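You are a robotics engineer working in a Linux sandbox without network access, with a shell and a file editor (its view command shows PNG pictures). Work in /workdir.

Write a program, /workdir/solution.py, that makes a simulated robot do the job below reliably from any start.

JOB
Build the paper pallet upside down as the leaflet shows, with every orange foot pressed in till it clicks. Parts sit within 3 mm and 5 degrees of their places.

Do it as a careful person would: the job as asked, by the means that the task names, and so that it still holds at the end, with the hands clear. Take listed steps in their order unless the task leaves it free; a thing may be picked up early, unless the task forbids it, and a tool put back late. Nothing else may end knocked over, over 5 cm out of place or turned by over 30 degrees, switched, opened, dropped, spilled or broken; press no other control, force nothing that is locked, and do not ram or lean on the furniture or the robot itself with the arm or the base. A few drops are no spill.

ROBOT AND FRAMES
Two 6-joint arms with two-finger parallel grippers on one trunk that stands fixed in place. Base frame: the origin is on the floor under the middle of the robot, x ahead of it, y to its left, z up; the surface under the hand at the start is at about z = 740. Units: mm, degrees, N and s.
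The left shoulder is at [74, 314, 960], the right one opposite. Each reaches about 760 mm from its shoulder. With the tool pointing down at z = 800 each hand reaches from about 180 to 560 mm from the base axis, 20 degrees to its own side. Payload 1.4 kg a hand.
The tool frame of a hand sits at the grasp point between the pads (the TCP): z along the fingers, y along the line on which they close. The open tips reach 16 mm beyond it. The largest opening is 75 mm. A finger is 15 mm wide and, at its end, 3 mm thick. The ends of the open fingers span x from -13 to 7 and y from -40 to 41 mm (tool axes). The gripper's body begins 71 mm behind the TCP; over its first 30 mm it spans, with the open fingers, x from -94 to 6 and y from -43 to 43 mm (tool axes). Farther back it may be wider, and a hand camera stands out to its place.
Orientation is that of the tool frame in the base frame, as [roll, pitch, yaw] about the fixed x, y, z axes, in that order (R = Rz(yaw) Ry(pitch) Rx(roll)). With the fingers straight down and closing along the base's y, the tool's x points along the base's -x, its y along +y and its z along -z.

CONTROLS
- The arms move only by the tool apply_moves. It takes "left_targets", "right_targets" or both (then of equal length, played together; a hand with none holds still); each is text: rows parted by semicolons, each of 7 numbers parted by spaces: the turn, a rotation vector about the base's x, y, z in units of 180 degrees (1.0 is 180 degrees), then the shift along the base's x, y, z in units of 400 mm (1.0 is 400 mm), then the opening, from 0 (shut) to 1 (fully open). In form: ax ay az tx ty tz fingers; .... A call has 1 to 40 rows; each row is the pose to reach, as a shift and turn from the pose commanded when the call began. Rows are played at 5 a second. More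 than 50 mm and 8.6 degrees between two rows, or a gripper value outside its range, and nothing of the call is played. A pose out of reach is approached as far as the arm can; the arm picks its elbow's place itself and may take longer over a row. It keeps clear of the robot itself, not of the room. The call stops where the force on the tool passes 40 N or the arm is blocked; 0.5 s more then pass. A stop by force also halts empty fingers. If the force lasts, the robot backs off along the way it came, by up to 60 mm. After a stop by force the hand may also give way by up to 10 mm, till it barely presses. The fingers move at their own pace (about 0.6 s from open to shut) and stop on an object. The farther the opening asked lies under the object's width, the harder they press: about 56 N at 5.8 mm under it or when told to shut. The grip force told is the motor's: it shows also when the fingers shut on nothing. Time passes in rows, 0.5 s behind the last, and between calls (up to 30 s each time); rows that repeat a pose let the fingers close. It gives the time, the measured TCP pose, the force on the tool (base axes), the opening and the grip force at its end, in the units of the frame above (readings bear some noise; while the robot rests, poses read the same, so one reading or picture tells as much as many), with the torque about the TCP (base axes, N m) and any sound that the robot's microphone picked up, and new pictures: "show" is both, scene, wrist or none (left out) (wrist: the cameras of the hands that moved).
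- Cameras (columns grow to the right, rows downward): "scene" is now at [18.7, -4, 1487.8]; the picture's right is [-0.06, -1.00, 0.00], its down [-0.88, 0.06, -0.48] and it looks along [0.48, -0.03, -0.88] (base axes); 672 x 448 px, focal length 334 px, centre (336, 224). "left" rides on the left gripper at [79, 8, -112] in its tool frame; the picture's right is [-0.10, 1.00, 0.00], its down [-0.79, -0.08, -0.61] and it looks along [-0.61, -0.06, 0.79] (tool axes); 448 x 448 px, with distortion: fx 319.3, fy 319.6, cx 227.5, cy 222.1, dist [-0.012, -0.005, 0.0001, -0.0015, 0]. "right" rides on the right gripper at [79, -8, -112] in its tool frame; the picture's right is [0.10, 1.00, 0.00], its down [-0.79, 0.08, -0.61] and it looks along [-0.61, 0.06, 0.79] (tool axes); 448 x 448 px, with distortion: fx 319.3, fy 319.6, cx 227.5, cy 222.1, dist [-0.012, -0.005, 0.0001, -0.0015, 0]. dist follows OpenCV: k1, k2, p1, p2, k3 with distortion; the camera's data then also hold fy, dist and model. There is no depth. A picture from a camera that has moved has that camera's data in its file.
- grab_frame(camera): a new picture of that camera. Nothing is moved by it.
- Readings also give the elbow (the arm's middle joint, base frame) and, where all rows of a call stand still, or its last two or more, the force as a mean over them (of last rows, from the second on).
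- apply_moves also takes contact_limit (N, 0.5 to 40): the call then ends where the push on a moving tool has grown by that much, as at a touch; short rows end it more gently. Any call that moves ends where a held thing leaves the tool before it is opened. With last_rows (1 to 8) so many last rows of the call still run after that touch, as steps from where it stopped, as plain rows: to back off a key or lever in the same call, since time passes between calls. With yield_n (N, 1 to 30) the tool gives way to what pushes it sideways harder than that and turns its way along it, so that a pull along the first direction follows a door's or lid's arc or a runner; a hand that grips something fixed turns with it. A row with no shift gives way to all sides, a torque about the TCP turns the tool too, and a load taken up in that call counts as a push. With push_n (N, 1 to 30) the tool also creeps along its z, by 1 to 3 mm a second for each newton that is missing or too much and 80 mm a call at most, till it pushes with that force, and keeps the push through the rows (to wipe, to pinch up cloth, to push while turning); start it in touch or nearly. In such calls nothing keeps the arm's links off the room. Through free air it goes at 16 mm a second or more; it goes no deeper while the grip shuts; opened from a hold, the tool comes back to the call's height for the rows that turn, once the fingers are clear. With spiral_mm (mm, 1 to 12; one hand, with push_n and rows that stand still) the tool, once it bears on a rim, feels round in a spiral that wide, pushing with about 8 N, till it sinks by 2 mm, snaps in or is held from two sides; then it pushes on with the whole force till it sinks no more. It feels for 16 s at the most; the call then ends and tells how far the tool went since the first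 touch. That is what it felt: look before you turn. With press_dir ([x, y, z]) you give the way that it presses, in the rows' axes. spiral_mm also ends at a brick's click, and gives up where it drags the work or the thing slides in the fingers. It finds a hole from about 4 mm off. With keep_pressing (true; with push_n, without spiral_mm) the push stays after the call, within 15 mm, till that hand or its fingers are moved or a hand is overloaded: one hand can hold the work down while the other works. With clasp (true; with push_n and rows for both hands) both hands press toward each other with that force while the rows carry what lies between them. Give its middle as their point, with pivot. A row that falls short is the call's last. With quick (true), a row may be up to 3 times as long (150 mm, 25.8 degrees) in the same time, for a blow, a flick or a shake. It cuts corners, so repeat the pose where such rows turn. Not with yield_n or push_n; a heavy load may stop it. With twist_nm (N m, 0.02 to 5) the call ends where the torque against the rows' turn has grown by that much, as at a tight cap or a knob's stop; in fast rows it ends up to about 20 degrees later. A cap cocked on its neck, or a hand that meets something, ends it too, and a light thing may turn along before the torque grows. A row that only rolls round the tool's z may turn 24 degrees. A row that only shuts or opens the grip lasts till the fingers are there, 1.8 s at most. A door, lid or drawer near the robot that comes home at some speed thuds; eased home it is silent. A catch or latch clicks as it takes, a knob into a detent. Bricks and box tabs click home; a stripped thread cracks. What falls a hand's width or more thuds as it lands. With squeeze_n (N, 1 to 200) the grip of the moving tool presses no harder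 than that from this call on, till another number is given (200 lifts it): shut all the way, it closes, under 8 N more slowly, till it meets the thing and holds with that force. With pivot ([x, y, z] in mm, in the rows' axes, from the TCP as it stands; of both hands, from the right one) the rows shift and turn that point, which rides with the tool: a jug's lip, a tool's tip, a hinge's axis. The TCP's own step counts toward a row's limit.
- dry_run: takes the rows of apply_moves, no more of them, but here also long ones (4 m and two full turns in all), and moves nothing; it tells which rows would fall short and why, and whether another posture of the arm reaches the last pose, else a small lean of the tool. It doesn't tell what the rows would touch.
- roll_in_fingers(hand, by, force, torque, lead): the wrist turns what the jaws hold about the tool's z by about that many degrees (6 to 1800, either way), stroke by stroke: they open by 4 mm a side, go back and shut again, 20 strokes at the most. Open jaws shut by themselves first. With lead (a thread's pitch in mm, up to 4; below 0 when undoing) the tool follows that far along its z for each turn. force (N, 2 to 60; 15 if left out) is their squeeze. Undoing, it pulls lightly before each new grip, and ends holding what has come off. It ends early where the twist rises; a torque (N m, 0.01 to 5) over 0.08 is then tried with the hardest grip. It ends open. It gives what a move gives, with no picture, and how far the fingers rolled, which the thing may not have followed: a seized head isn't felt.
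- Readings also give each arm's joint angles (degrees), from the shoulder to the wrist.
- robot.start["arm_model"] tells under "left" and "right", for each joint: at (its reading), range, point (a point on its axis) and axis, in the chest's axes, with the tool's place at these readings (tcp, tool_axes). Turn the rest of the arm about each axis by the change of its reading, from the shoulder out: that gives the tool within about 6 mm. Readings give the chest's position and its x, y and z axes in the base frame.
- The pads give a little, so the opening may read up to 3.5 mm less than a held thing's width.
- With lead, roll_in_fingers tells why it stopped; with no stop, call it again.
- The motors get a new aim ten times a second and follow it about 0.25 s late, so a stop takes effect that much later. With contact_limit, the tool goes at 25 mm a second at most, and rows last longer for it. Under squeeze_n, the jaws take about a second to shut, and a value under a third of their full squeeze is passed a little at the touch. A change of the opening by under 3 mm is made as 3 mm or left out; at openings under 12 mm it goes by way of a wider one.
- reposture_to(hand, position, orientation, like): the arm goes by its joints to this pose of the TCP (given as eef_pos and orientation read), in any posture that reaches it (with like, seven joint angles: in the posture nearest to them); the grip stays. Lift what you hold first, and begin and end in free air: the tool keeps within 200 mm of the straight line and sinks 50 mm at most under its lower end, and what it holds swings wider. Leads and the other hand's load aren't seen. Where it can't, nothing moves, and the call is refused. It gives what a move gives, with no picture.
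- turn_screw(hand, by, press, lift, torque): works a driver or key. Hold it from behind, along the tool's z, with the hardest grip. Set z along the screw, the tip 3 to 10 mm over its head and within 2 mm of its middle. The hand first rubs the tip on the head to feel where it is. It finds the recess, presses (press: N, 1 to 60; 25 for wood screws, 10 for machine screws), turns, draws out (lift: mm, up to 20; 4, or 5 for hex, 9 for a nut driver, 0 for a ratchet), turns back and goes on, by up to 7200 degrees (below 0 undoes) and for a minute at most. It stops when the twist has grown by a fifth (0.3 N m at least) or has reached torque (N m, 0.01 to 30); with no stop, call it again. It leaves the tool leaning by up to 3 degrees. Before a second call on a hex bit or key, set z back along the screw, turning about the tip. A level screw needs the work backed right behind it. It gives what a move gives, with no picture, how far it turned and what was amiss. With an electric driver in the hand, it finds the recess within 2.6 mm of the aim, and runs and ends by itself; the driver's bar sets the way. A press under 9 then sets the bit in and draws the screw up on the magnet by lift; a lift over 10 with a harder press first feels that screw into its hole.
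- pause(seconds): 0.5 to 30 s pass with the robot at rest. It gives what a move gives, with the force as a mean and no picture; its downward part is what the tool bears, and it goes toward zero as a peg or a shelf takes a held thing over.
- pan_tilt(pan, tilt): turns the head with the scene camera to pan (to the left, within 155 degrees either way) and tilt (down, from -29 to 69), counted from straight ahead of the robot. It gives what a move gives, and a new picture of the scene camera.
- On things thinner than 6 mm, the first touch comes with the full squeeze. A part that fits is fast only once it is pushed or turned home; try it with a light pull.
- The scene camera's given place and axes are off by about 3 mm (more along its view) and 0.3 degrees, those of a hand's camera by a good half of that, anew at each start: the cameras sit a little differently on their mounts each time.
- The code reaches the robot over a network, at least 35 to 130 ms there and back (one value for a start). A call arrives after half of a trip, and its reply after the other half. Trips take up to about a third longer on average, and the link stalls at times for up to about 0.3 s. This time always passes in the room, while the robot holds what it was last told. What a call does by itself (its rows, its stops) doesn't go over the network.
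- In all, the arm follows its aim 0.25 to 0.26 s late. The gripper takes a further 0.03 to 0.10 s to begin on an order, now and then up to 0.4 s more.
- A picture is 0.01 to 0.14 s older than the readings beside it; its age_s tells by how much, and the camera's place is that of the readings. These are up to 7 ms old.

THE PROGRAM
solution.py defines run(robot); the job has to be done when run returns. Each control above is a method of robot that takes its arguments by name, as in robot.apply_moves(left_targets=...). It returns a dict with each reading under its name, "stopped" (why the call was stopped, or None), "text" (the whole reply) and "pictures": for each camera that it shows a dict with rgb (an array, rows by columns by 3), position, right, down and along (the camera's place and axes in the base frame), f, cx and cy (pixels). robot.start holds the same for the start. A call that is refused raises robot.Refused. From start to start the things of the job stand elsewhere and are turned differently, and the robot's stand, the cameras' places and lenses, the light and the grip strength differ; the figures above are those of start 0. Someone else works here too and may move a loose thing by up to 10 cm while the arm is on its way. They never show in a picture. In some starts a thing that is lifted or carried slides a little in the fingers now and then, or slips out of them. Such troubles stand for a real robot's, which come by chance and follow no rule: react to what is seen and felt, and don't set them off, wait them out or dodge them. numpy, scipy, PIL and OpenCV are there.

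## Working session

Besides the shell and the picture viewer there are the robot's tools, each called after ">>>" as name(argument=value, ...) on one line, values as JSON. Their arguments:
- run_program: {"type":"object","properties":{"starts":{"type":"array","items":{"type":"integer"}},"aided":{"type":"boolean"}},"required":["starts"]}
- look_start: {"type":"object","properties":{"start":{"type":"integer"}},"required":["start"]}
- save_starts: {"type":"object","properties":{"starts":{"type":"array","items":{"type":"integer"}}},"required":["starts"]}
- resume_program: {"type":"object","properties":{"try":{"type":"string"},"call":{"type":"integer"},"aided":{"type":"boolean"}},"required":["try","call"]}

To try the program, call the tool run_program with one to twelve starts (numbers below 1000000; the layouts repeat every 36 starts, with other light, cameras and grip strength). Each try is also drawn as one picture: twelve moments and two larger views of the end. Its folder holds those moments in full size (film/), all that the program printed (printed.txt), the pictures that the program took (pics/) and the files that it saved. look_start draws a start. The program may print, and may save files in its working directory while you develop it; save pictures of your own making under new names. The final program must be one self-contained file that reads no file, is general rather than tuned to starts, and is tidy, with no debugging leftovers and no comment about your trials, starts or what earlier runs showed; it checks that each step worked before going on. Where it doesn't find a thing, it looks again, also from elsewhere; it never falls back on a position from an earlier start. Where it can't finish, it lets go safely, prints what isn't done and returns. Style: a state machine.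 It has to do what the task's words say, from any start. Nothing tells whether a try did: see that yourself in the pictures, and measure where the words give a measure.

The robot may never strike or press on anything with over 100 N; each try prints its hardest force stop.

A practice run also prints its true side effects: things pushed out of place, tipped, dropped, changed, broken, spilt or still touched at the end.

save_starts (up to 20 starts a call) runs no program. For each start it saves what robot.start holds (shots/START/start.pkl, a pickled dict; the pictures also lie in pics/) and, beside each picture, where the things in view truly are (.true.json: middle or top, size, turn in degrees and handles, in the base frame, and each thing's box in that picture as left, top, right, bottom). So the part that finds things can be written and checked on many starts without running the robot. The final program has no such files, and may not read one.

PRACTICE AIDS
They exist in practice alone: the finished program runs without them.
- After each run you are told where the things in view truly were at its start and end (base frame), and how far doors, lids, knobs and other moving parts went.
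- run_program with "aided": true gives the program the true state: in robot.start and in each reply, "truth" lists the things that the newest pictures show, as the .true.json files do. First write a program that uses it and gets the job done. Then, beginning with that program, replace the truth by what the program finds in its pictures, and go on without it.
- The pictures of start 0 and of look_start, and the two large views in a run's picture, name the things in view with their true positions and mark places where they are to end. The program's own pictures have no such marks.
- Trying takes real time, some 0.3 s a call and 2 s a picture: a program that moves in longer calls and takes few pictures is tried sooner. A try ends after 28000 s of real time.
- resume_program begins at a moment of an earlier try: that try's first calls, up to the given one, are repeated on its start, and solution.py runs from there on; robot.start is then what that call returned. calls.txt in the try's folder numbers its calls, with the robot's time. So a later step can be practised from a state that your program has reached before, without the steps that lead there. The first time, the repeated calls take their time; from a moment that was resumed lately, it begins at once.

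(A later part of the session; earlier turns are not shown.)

View /workdir/dev/m0.png

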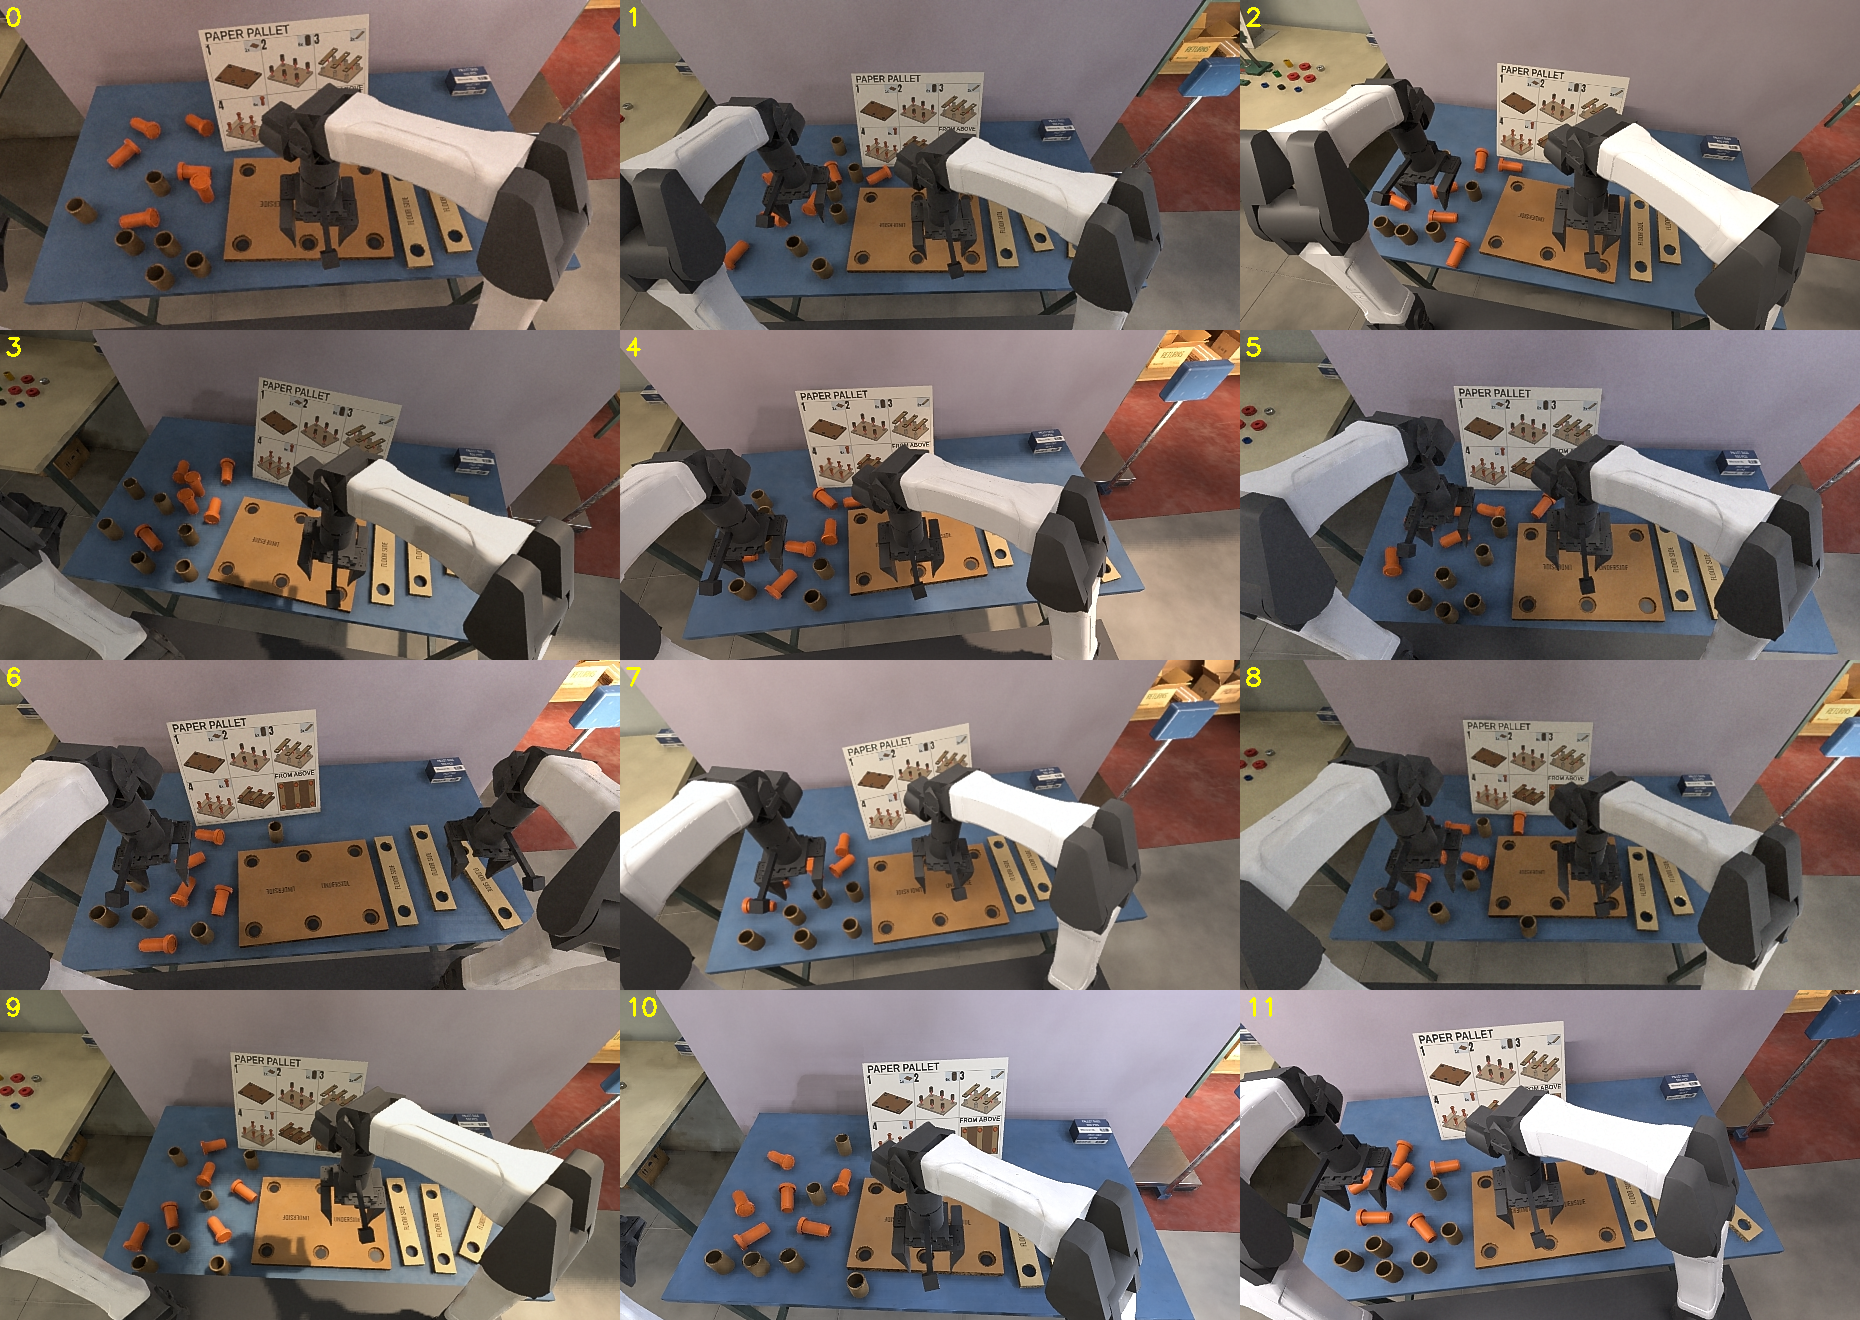

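View /workdir/dev/m1.png

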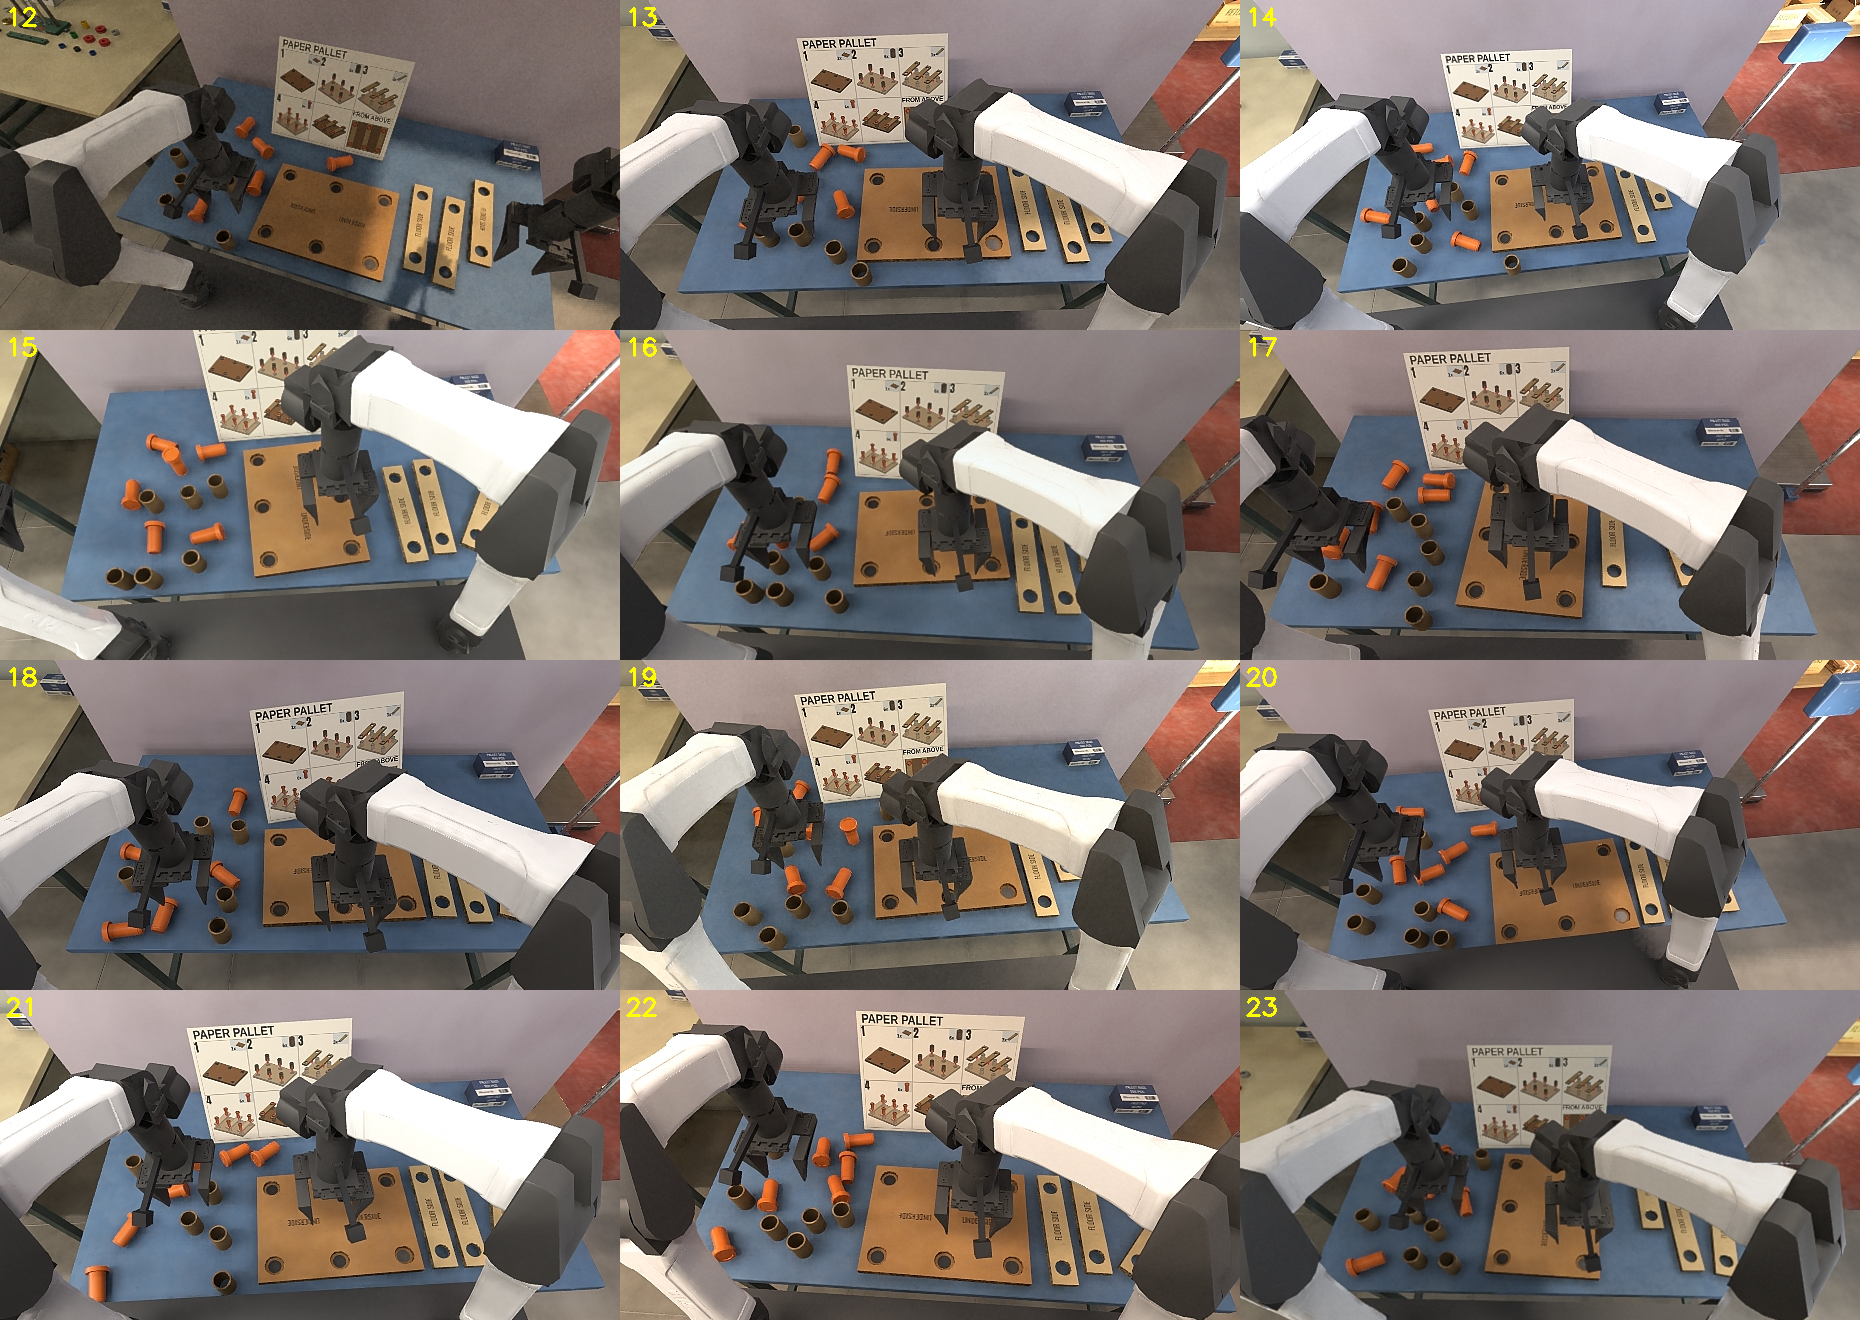

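View /workdir/dev/m2.png

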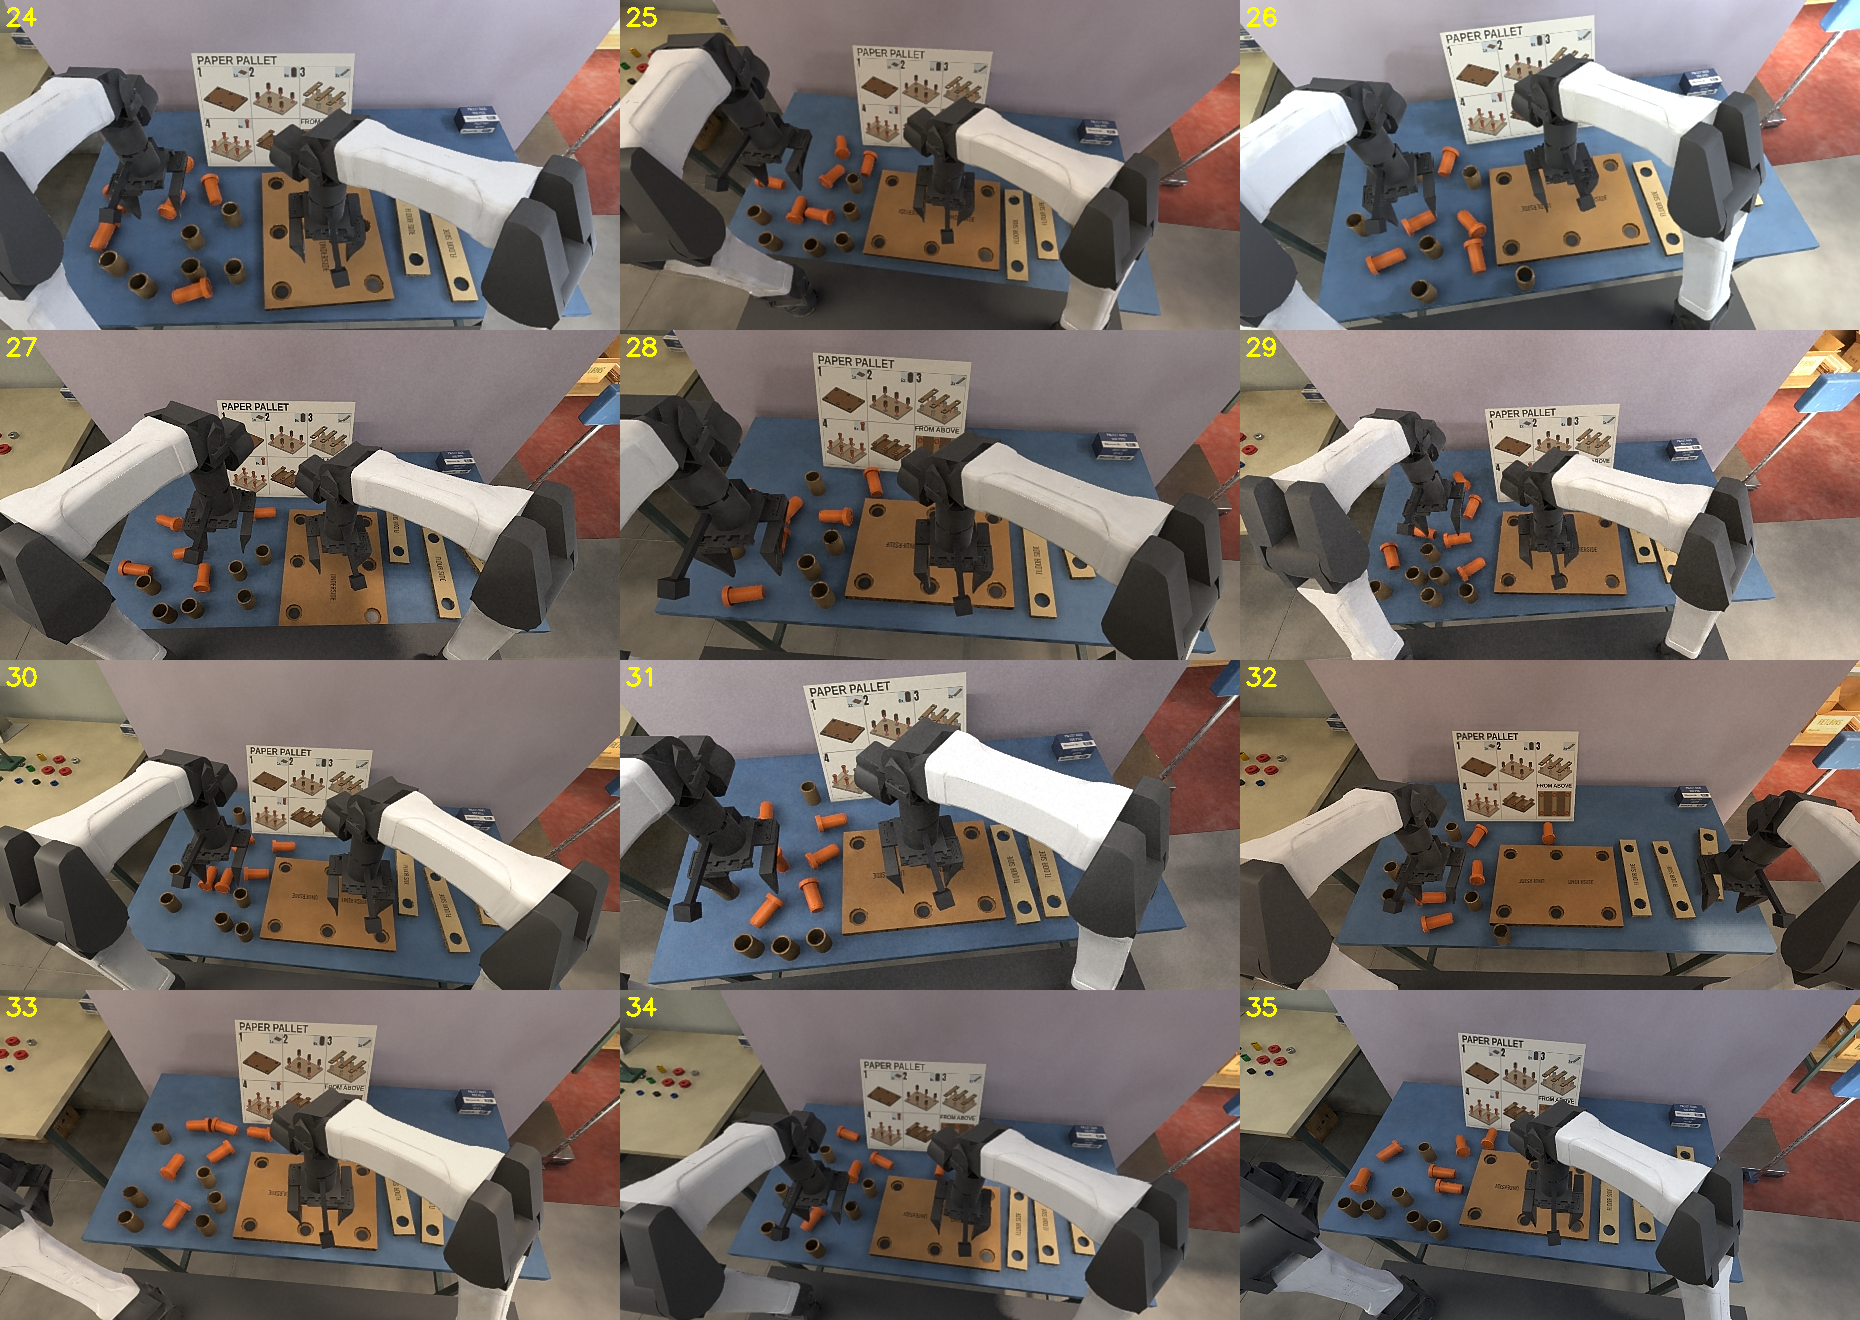

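```bash
cd /workdir; python3 -c "
import cv2
im=cv2.imread('shots/6/pics/000_scene.png')
cv2.imwrite('dev/a.png',cv2.resize(im[40:300,170:440],None,fx=4,fy=4,interpolation=cv2.INTER_CUBIC))
"
```

```text
(no output)
```

View /workdir/dev/a.png

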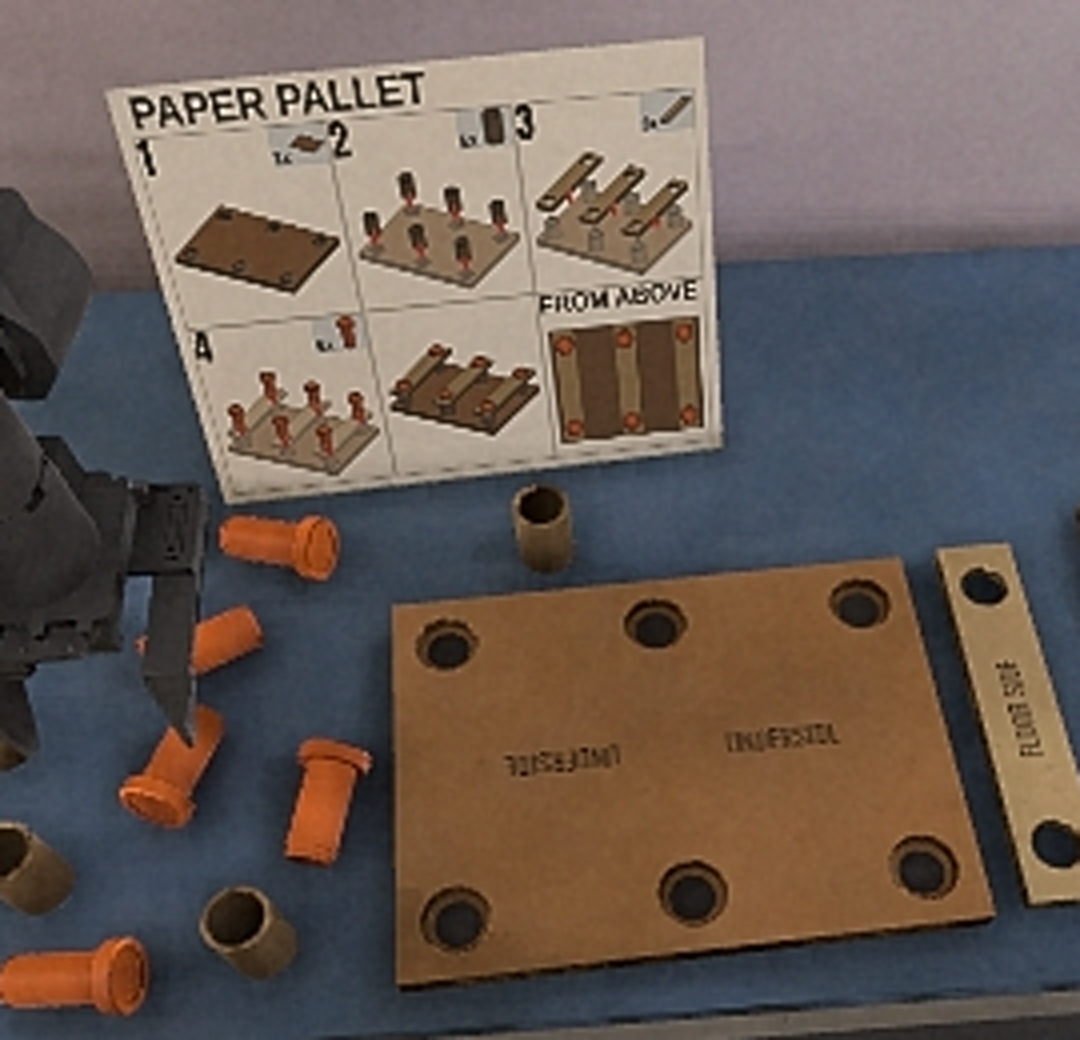

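```bash
cd /workdir; cat > dev/k0.py <<'E'
import pickle,numpy as np
from scipy.spatial.transform import Rotation as Ro
from scipy.optimize import least_squares
np.set_printoptions(precision=2,suppress=True,linewidth=160)
def Rz(a): return Ro.from_euler('z',a,degrees=True).as_matrix()
def Ry(a): return Ro.from_euler('y',a,degrees=True).as_matrix()
def Rx(a): return Ro.from_euler('x',a,degrees=True).as_matrix()
def fk(q,side,P):
    s=1 if side=='left' else -1
    R=Rz(-s*q[0]); p=np.array([60,300*s,960.])+R@[P[0],0,0]
    R=R@Ry(q[1]); p=p+R@[0,0,P[1]]
    R=R@Ry(q[3]); p=p+R@[-P[3],0,P[2]]
    R=R@Ry(q[4]); p=p+R@[0,0,P[4]]
    R=R@Rx(-s*(q[5]-90)); p=p+R@[0,0,P[5]]
    R=R@Rz(-s*q[6]); p=p+R@[P[6],P[7],0]
    return p,R
D=[]
for i in range(36):
    st=pickle.load(open(f'shots/{i}/start.pkl','rb'))
    for side in['left','right']:
        m=st['arm_model'][side]; D.append((side,np.array(m['at']),np.array(m['tcp'])+[0,0,960],np.array(m['tool_axes']).T))
    print(i,st['left_eef_pos'],st['right_eef_pos'],st['head pan, tilt'],st['pictures']['scene']['f'],st['pictures']['scene']['position'],st['pictures']['left']['f'],st['pictures']['right']['f'],st['pictures']['left']['dist'][:2],st['chest position'])
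def res(P): return np.concatenate([fk(q,s,P)[0]-t for s,q,t,R in D])
r=least_squares(res,[20,264,245,60,74.4,165.6,44.5,0]);print(r.x,np.abs(r.fun).max())
print(max(np.degrees(Ro.from_matrix(fk(q,s,r.x)[1]@R.T).magnitude()) for s,q,t,R in D))
for i in range(6):
    st=pickle.load(open(f'shots/{i}/start.pkl','rb'))
    for side in['left','right']:
        R=Ro.from_euler('xyz',st[side+'_orientation'],degrees=True).as_matrix();c=st['pictures'][side]
        print(side,R.T@(c['position']-st[side+'_eef_pos']),R.T@c['right']*100,R.T@c['along']*100,c['cx'],c['cy'])
E
python3 dev/k0.py
```

```text
0 [215.4, 510.6, 976.9] [267.4, -41.2, 959.5] [-3.6, 61.6] 334.1 [  18.7   -4.  1487.8] 319.3 319.3 [-0.01 -0.01] [-0.0, 0.0, 960.0]
1 [372.0, 273.5, 958.8] [271.7, -38.6, 958.9] [-1.6, 58.6] 272.4 [  22.2   -1.9 1491.2] 319.3 319.3 [-0.01 -0.01] [-0.1, 0.2, 959.9]
2 [337.4, 359.9, 959.7] [269.9, -4.2, 989.6] [10.7, 59.1] 269.9 [  20.5   12.6 1490.6] 319.3 319.3 [-0.01 -0.01] [0.1, 0.1, 960.0]
3 [205.8, 617.3, 958.0] [270.0, 4.6, 960.3] [9.6, 60.1] 291.0 [  19.6   11.  1489.4] 319.3 319.3 [-0.01 -0.01] [0.0, 0.0, 960.0]
4 [318.0, 309.7, 958.3] [269.5, -7.2, 960.3] [-6.2, 60.3] 274.0 [  19.8   -7.2 1489.2] 319.3 319.3 [-0.01 -0.01] [0.0, -0.0, 960.1]
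5 [317.5, 235.9, 958.4] [269.1, -43.5, 958.9] [2.7, 62.0] 279.6 [  18.3    3.1 1487.2] 319.3 319.3 [-0.01 -0.01] [0.0, -0.1, 960.1]
6 [306.5, 251.6, 993.9] [300.6, -390.8, 954.9] [-4.0, 62.1] 283.5 [  18.1   -4.5 1487.2] 319.3 319.3 [-0.01 -0.01] [-0.1, 0.1, 959.9]
7 [328.4, 219.2, 986.5] [320.6, -85.7, 959.9] [-7.5, 59.2] 265.2 [  21.    -8.9 1490.6] 319.3 319.3 [-0.01 -0.01] [0.1, -0.1, 960.0]
8 [318.2, 233.8, 1006.7] [324.0, -85.4, 959.4] [0.2, 57.6] 281.1 [  23.3    0.3 1492.4] 319.3 319.3 [-0.01 -0.01] [-0.1, 0.2, 959.9]
9 [268.6, 578.2, 960.3] [263.0, -73.0, 981.7] [2.5, 62.9] 258.0 [  17.2    2.7 1486.3] 319.3 319.3 [-0.01 -0.01] [0.1, 0.0, 959.9]
10 [218.5, 610.4, 958.3] [270.2, 18.8, 959.9] [2.3, 55.4] 311.3 [  25.6    2.9 1495. ] 319.3 319.3 [-0.01 -0.01] [-0.1, -0.1, 959.9]
11 [348.6, 346.0, 958.9] [270.5, -3.3, 960.3] [-6.2, 63.0] 290.8 [  16.8   -6.9 1486.2] 319.3 319.3 [-0.01 -0.01] [0.2, 0.1, 960.0]
12 [252.7, 299.9, 956.8] [315.7, -347.4, 954.2] [17.9, 63.4] 265.8 [  13.7   19.3 1485.7] 319.3 319.3 [-0.01 -0.01] [0.0, -0.0, 960.0]
13 [299.4, 256.3, 958.0] [267.5, -61.4, 993.5] [-1.5, 60.7] 303.8 [  19.9   -1.7 1488.8] 319.3 319.3 [-0.01 -0.01] [-0.1, 0.1, 960.0]
14 [329.6, 217.5, 981.4] [315.1, -92.5, 961.2] [-6.9, 62.5] 260.3 [  17.3   -7.6 1486.7] 319.3 319.3 [-0.01 -0.01] [0.1, 0.1, 959.9]
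15 [263.4, 581.3, 959.1] [266.5, -65.2, 1000.0] [-3.2, 68.8] 295.3 [   9.9   -3.2 1480.2] 319.3 319.3 [-0.01 -0.01] [-0.1, -0.0, 960.1]
16 [275.6, 283.7, 958.9] [269.6, -23.4, 961.8] [3.0, 60.9] 313.0 [  19.5    3.4 1488.5] 319.3 319.3 [-0.01 -0.01] [0.1, -0.1, 960.0]
17 [263.5, 384.2, 959.3] [268.7, 20.6, 987.6] [1.0, 62.1] 322.5 [  18.2    1.2 1487.1] 319.3 319.3 [-0.01 -0.01] [0.1, -0.1, 960.0]
18 [324.4, 227.8, 958.3] [260.0, -72.2, 984.9] [0.0, 57.8] 334.7 [  23.1    0.1 1492.2] 319.3 319.3 [-0.01 -0.01] [0.1, -0.2, 960.0]
19 [370.5, 229.3, 959.0] [268.1, -39.3, 959.9] [-4.2, 62.0] 300.5 [  18.2   -4.7 1487.3] 319.3 319.3 [-0.01 -0.01] [0.1, -0.0, 959.9]
20 [296.2, 264.5, 993.2] [269.7, -19.2, 959.4] [-6.2, 64.8] 266.4 [  14.7   -6.6 1484.2] 319.3 319.3 [-0.01 -0.01] [-0.1, -0.1, 959.8]
21 [329.7, 220.1, 958.2] [265.4, -60.9, 983.3] [-3.2, 63.1] 309.7 [  17.    -3.6 1486.1] 319.3 319.3 [-0.01 -0.01] [0.0, 0.0, 959.9]
22 [367.6, 308.6, 959.2] [267.0, -52.3, 959.6] [3.7, 61.9] 325.9 [  18.3    4.1 1487.4] 319.3 319.3 [-0.01 -0.01] [0.2, -0.1, 960.0]
23 [324.2, 227.5, 959.0] [265.3, -64.2, 960.3] [1.1, 60.6] 287.5 [  19.9    1.2 1488.8] 319.3 319.3 [-0.01 -0.01] [0.1, 0.0, 960.0]
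24 [370.1, 276.5, 959.7] [269.4, -46.3, 959.9] [-1.4, 58.9] 321.7 [  21.9   -1.7 1490.9] 319.3 319.3 [-0.01 -0.01] [0.2, -0.1, 960.0]
25 [283.6, 358.5, 1014.1] [270.4, -2.1, 960.0] [7.5, 65.5] 256.8 [  13.6    7.8 1483.4] 319.3 319.3 [-0.01 -0.01] [-0.1, 0.0, 959.9]
26 [336.0, 205.4, 958.9] [319.7, -87.6, 960.1] [-9.0, 63.4] 305.2 [  16.6   -9.9 1484.2] 319.3 319.3 [-0.01 -0.01] [0.1, -0.0, 960.0]
27 [293.2, 163.6, 1007.0] [266.4, -66.3, 959.5] [-1.2, 61.9] 260.2 [  18.4   -1.3 1487.4] 319.3 319.3 [-0.01 -0.01] [-0.0, -0.1, 960.1]
28 [252.0, 301.5, 1015.8] [269.9, -17.9, 959.9] [3.9, 59.0] 330.6 [  21.6    4.7 1490.7] 319.3 319.3 [-0.01 -0.01] [-0.1, -0.2, 960.1]
29 [374.8, 223.4, 959.7] [270.0, -34.1, 959.1] [-4.0, 62.7] 251.6 [  17.4   -4.4 1486.5] 319.3 319.3 [-0.01 -0.01] [-0.1, 0.1, 960.0]
30 [319.6, 231.6, 996.5] [263.0, -65.3, 1001.5] [6.1, 58.1] 257.0 [  22.4    7.2 1491.8] 319.3 319.3 [-0.01 -0.01] [0.1, 0.0, 959.9]
31 [288.8, 271.7, 996.3] [270.6, -32.6, 995.0] [-5.9, 62.7] 317.3 [  17.1   -6.6 1486.5] 319.3 319.3 [-0.01 -0.01] [-0.1, -0.1, 959.9]
32 [302.4, 251.8, 958.5] [295.7, -401.3, 956.4] [1.3, 59.0] 263.2 [  21.7    1.5 1490.7] 319.3 319.3 [-0.01 -0.01] [-0.1, -0.0, 959.9]
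33 [213.7, 610.2, 959.7] [271.9, -3.4, 959.6] [4.9, 62.8] 282.2 [  17.1    5.4 1486.4] 319.3 319.3 [-0.01 -0.01] [-0.1, 0.2, 960.1]
34 [265.1, 292.9, 957.1] [268.1, -32.4, 959.5] [7.3, 61.1] 251.5 [  18.8    8.3 1488.3] 319.3 319.3 [-0.01 -0.01] [0.1, -0.0, 960.0]
35 [161.3, 543.6, 1003.1] [269.1, 31.0, 959.6] [7.3, 62.2] 258.0 [  17.7    8.2 1487.1] 319.3 319.3 [-0.01 -0.01] [0.2, 0.2, 960.0]
[ 19.98 264.02 245.02  60.01  73.75 166.57  44.    -0.  ] 0.08034382316202482
0.015034723456644198
left [  79.61    8.78 -112.29] [-9.82 99.52  0.06] [-60.9   -6.05  79.08] 227.5 222.1
right [  79.02   -6.82 -112.54] [ 9.75 99.52  0.02] [-60.81   5.94  79.16] 227.5 222.1
left [  78.25    8.55 -112.61] [-9.74 99.53 -0.09] [-60.85  -5.88  79.13] 227.5 222.1
right [  78.53   -7.02 -112.4 ] [ 9.75 99.53 -0.03] [-60.95   6.    79.05] 227.5 222.1
left [  80.41    6.69 -112.28] [-9.83 99.52 -0.  ] [-60.92  -6.01  79.06] 227.5 222.1
right [  79.77   -8.32 -112.38] [ 9.63 99.53 -0.01] [-60.86   5.9   79.13] 227.5 222.1
left [  77.86    6.97 -112.16] [-9.56 99.54  0.13] [-61.08  -5.97  78.95] 227.5 222.1
right [  78.05   -8.18 -112.37] [ 9.89 99.52  0.07] [-61.02   6.    79.  ] 227.5 222.1
left [  78.86    6.19 -112.6 ] [-9.72 99.53 -0.01] [-60.87  -5.93  79.12] 227.5 222.1
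right [  78.86   -8.8  -112.4 ] [ 9.78 99.52  0.12] [-60.9    5.89  79.1 ] 227.5 222.1
left [  80.04    7.71 -112.25] [-9.72 99.52  0.12] [-60.97  -6.05  79.04] 227.5 222.1
right [  80.03   -7.67 -112.26] [ 9.9  99.51  0.05] [-60.96   6.03  79.04] 227.5 222.1
```

```bash
cd /workdir; cat > dev/lib0.py <<'E'
import time, pickle, math
import numpy as np, cv2
from scipy.spatial.transform import Rotation as Ro
np.set_printoptions(precision=2,suppress=True,linewidth=160)
def Rz(a):
    c,s=math.cos(math.radians(a)),math.sin(math.radians(a)); return np.array([[c,-s,0],[s,c,0],[0,0,1.]])
def Ry(a):
    c,s=math.cos(math.radians(a)),math.sin(math.radians(a)); return np.array([[c,0,s],[0,1.,0],[-s,0,c]])
def Rx(a):
    c,s=math.cos(math.radians(a)),math.sin(math.radians(a)); return np.array([[1.,0,0],[0,c,-s],[0,s,c]])
SG={'left':1,'right':-1}
LO=np.array([-148,-88,2,-88,2,-118.]);HI=np.array([173,118,175,88,178,118.])
def fk(q,side):
    s=SG[side]
    R=Rz(-s*q[0]); p=np.array([60,300*s,960.])+R@[20,0,0]
    R=R@Ry(q[1]); p=p+R@[0,0,264]
    R=R@Ry(q[2]); p=p+R@[-60,0,245]
    R=R@Ry(q[3]); p=p+R@[0,0,73.75]
    R=R@Rx(-s*(q[4]-90)); p=p+R@[0,0,166.57]
    R=R@Rz(-s*q[5]); p=p+R@[44,0,0]
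    return p,R
def ik(p,R,side):
    s=SG[side]; w=np.asarray(p)-R@[44,0,166.57]-[60,300*s,960]
    az=math.degrees(math.atan2(w[1],w[0])); M=Rz(-az)@R
    b=math.degrees(math.asin(np.clip(-M[1,2],-1,1))); th=math.degrees(math.atan2(M[0,2],M[2,2]))%360
    if th>330: th-=360
    c=math.degrees(math.atan2(M[1,0],M[1,1]))
    r=math.hypot(w[0],w[1])-20-73.75*math.sin(math.radians(th)); z=w[2]-73.75*math.cos(math.radians(th))
    L2=math.hypot(245,60); d=math.hypot(r,z); k=(d*d-264**2-L2**2)/(2*264*L2)
    if abs(k)>1: return None
    e=math.acos(k); q1=math.degrees(math.atan2(r,z)-math.atan2(L2*math.sin(e),264+L2*k)); q2=math.degrees(e+math.atan2(60,245))
    return np.array([-s*az,q1,q2,th-q1-q2,90-s*b,-s*c])
DOWN=np.diag([-1.,1,-1])
class Bot:
    def __init__(s,robot):
        s.r=robot; s.last=robot.start; s.log=[]; s.grip={'left':1.,'right':1.}
        s.cmd={h:s.pose(h) for h in SG}; s.note('start',{},robot.start)
    def note(s,name,kw,r):
        s.log.append((name,kw,dict(r),{h:s.cmd[h] for h in SG})); s.last=r
    def pose(s,h): return np.array(s.last[h+'_eef_pos']),Ro.from_euler('xyz',s.last[h+'_orientation'],degrees=True).as_matrix()
    def q(s,h): return np.delete(s.last[h+'_joint angles'],2)
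    def call(s,name,**kw):
        r=getattr(s.r,name)(**kw)
        if name in('dry_run','grab_frame'): s.log.append((name,kw,dict(r),dict(s.cmd)))
        else: s.note(name,kw,r)
        return r
    def rows(s,h,poses,g):
        p0,R0=s.cmd[h]
        return ';'.join(' '.join('%.5f'%v for v in [*Ro.from_matrix(R@R0.T).as_rotvec()/np.pi,*(p-p0)/400,g]) for p,R in poses)
    def play(s,paths,grip=None,**kw):
        n=max(len(v) for v in paths.values()); paths={h:v+[v[-1]]*(n-len(v)) for h,v in paths.items()}
        for i in range(0,n,40):
            a={}
            for h,v in paths.items():
                if grip is not None: s.grip[h]=grip
                a[h+'_targets']=s.rows(h,v[i:i+40],s.grip[h]); s.cmd[h]=v[i:i+40][-1]
            k=dict(kw)
            if i+40<n: k.pop('show',None)
            r=s.call('apply_moves',**a,**k)
            if r['stopped']: print('STOP',r['text']); break
        return r
    def line(s,h,p,R,step=45,hold=0):
        p0,R0=s.cmd[h]; p=np.array(p,float); v=Ro.from_matrix(R@R0.T).as_rotvec()
        n=max(1,int(np.ceil(max(np.linalg.norm(p-p0)/step,np.degrees(np.linalg.norm(v))/8))))
        o=[(p0+(p-p0)*t,Ro.from_rotvec(v*t).as_matrix()@R0) for t in np.arange(1,n+1)/n]
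        return o+[o[-1]]*hold
    def jline(s,h,q):
        q0=ik(*s.cmd[h],h); q=np.array(q,float)
        for n in range(1,200):
            o=[fk(q0+(q-q0)*t,h) for t in np.arange(0,n+1)/n]
            if all(np.linalg.norm(a[0]-b[0])<47 and Ro.from_matrix(a[1]@b[1].T).magnitude()<np.radians(8.2) for a,b in zip(o,o[1:])): return o[1:]
    def go(s,h,p,R,**kw):
        q=ik(p,R,h)
        if q is None or (q<LO).any() or (q>HI).any(): print('unreachable',h,p,q); return None
        return s.play({h:s.jline(h,q)},**kw)
    def save(s): pickle.dump(s.log,open('log.pkl','wb'))
E
cat > dev/e1.py <<'E'
def run(robot):
    b=Bot(robot); t0=time.time()
    r=b.play({'left':b.jline('left',[-75,0,95,85,90,-30]),'right':b.jline('right',[-75,0,95,85,90,-30])},show='both')
    print(r['text']); print(r.keys())
    r=b.call('pan_tilt',pan=0,tilt=60); print(r['text'])
    r=b.call('dry_run',left_targets='0 0 0 1.5 0 0 1'); print(r)
    def go(h,p,R,**k):
        r=b.go(h,p,R,show='wrist',**k)
        if r is None: return
        pm,Rm=b.pose(h); print(h,p,'err',pm-p,np.degrees(Ro.from_matrix(Rm@R.T).as_rotvec()),'dq',b.q(h)-ik(p,R,h),r[h+'_force'],r['time'],round(time.time()-t0,1))
    # deck (395,-41) start 6
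    go('right',[330,-60,960],DOWN)
    go('right',[300,-200,830],DOWN)
    go('right',[290,-205,790],DOWN)
    go('right',[290,-205,800],Ry(35)@DOWN)
    go('right',[310,-300,800],DOWN)
    go('right',[400,-300,900],Ry(35)@DOWN)
    go('right',[560,-50,950],Ry(-35)@DOWN)
    go('right',[620,0,900],Ry(-40)@DOWN)
    b.play({'right':b.line('right',[400,-200,1000],Ry(-20)@DOWN)})
    b.play({'right':b.jline('right',[-75,0,95,85,90,-30])})
    go('left',[300,300,950],DOWN)
    go('left',[275,246,840],DOWN)
    go('left',[369,208,850],DOWN)
    go('left',[411,313,830],DOWN)
    go('left',[508,307,830],DOWN)
    go('left',[508,307,830],Ry(-40)@DOWN)
    go('left',[400,208,830],Ry(-40)@DOWN)
    go('left',[350,100,900],DOWN)
    go('left',[350,100,900],Rz(-45)@DOWN)
    go('left',[350,100,900],Rz(-90)@DOWN)
    b.save()
E
cat dev/lib0.py dev/e1.py > solution.py
```

```text
(no output)
```

>>> run_program(starts=[6], aided=true)

```text
start 6: the program ran to its end; ended at 35 s after 21 calls; force stops 0; side effects: none; picture: runs/004_start6/film.png
truly, at the start (base frame, mm): pallet deck middle [395.0, -41.0, 750.0], turned -88.0 degrees; pallet core middle [275.0, 246.0, 770.0], turned -22.0 degrees; pallet core middle [332.0, 405.0, 770.0], turned -172.0 degrees; pallet core middle [342.0, 514.0, 770.0], turned 121.0 degrees; pallet core middle [594.0, 46.0, 770.0], turned 95.0 degrees; pallet core middle [446.0, 451.0, 770.0], turned -96.0 degrees; pallet core middle [542.0, 434.0, 770.0], turned 37.0 degrees; pallet runner middle [413.0, -300.0, 748.0], turned -89.0 degrees; pallet runner middle [450.0, -422.0, 748.0], turned -90.0 degrees; pallet runner middle [384.0, -558.0, 748.0], turned 102.0 degrees; pallet foot middle [369.0, 208.0,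 761.0], turned -103.0 degrees; pallet foot middle [508.0, 307.0, 761.0], turned -144.0 degrees; pallet foot middle [411.0, 313.0, 761.0], turned -89.0 degrees; pallet foot middle [256.0, 364.0, 761.0], turned 21.0 degrees; pallet foot middle [604.0, 260.0, 761.0], turned 134.0 degrees; pallet foot middle [638.0, 387.0, 761.0], turned -58.0 degrees
truly, at the end (base frame, mm): pallet deck middle [395.0, -41.0, 750.0], turned -88.0 degrees; pallet core middle [275.0, 246.0, 770.0], turned -22.0 degrees; pallet runner middle [413.0, -300.0, 748.0], turned -89.0 degrees; pallet runner middle [450.0, -422.0, 748.0], turned -90.0 degrees; pallet runner middle [384.0, -558.0, 748.0], turned 102.0 degrees; pallet foot middle [369.0, 208.0, 761.0], turned -103.0 degrees; pallet foot middle [508.0, 307.0, 761.0], turned -144.0 degrees; pallet foot middle [411.0, 313.0, 761.0], turned -89.0 degrees; pallet foot middle [256.0, 364.0, 761.0], turned 21.0 degrees; pallet leaflet middle [773.0, 109.0, 873.0], turned -86.0 degrees
94.0]}, {'name': 'pallet foot', 'centre': [604.0, 260.0, 761.0], 'size': [48.0, 48.0, 82.0], 'yaw': 134.0, 'tilt': 84, 'foot_top_z': [728.0, 793.0]}, {'name': 'pallet foot', 'centre': [638.0, 387.0, 761.0], 'size': [48.0, 48.0, 82.0], 'yaw': -58.0, 'tilt': 84, 'foot_top_z': [731.0, 790.0]}], 'pictures': {}}
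right [330, -60, 960] err [-6.6 -3.5  2.2] [0.19 0.9  1.4 ] dq [ 0.01 -0.99  1.16  0.53 -0.7  -1.39] [-5.6, -1.8, -1.6] 7.3 3.3
right [300, -200, 830] err [-11.8   0.6  -0.3] [-1.36  3.71 -1.05] dq [ 0.7   1.44 -1.01  3.57 -0.1   1.8 ] [3.0, 0.6, -1.1] 8.9 4.0
right [290, -205, 790] err [-6.4  0.1  7.5] [-0.5   1.5  -0.09] dq [ 0.38 -0.93 -0.68  3.1   0.    0.48] [-0.6, 1.1, 1.3] 9.7 4.6
right [290, -205, 800] err [ 7.4  0.3 -6. ] [-0.33 -3.7   0.32] dq [ 0.28 -1.19  1.19 -3.51  1.08  0.65] [-2.7, -0.5, -0.6] 11.2 5.3
right [310, -300, 800] err [-7.1  4.   1.4] [ 0.73  3.29 -0.92] dq [ 0.2   1.31 -1.45  3.43 -0.8   1.1 ] [1.7, 1.0, -0.5] 12.8 6.0
unreachable right [400, -300, 900] [  0.    66.28  36.24 112.47  90.     0.  ]
right [560, -50, 950] err [-0.7  0.1  9.1] [ 1.39 -1.2   1.29] dq [-0.28 -2.84  3.67 -2.79 -1.45 -1.13] [-5.8, -4.1, -1.4] 15.4 7.0
unreachable right [620, 0, 900] None
left [300, 300, 950] err [1.8 2.6 5.9] [-0.2 -0.4 -0.7] dq [-0.5  -0.03 -1.42  1.05 -0.2  -1.2 ] [1.1, 0.4, 2.7] 22.4 9.2
left [275, 246, 840] err [-9.5  6.4  7.4] [ 0.02  2.3  -1.1 ] dq [-1.08 -0.95 -0.37  3.62 -0.4  -2.18] [-0.4, 1.4, 1.1] 23.6 9.8
left [369, 208, 850] err [ 2.8  3.5 -0.1] [-0.8  -1.6  -0.31] dq [-0.81 -1.12  1.43 -2.01 -0.4  -1.11] [-2.4, 1.4, -0.3] 24.8 10.3
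left [411, 313, 830] err [-1.  -5.3  4.4] [-0.2 -0.4  1.2] dq [ 0.59 -0.98  0.42  0.16 -0.2   1.69] [-4.7, -0.2, -0.4] 26.0 11.0
left [508, 307, 830] err [7.8 2.3 4.5] [-0.19 -2.5   0.3 ] dq [-0.28 -1.11  0.81 -2.1  -0.2  -0.08] [-4.7, 0.0, -0.8] 27.2 11.5
left [508, 307, 830] err [-16.4   1.4 -14.3] [0.15 5.9  0.22] dq [-0.13  1.51 -1.51  5.89  0.29 -0.08] [3.7, 1.6, -1.3] 28.8 12.2
left [400, 208, 830] err [-2.4 -0.4 -4.9] [ 0.36  2.29 -1.95] dq [-0.44  1.1  -1.15  1.87 -1.8  -1.71] [2.8, -0.8, -1.8] 30.2 12.9
left [350, 100, 900] err [16.5 -5.1 -2. ] [-1.64 -4.89 -1.07] dq [-0.11 -0.91  1.23 -5.32  1.   -1.21] [-2.4, 1.6, 0.4] 31.7 13.5
left [350, 100, 900] err [-2.3  2.5  2.2] [-0.05 -0.78  3.1 ] dq [-0.24 -1.42  1.55 -0.83  0.4   2.86] [-4.3, 3.0, -1.8] 33.5 14.2
left [350, 100, 900] err [-0.7  4.2 -3.5] [1.18 0.73 2.91] dq [-0.48  1.13 -0.59  0.86  0.4   2.42] [4.0, -2.2, 0.3] 35.3 15.0
```

```bash
cd /workdir; ls runs/*
```

```text
runs/002_start1:
pics

runs/004_start6:
calls.txt
film
film.png
log.pkl
pics
printed.txt
solution.py
```

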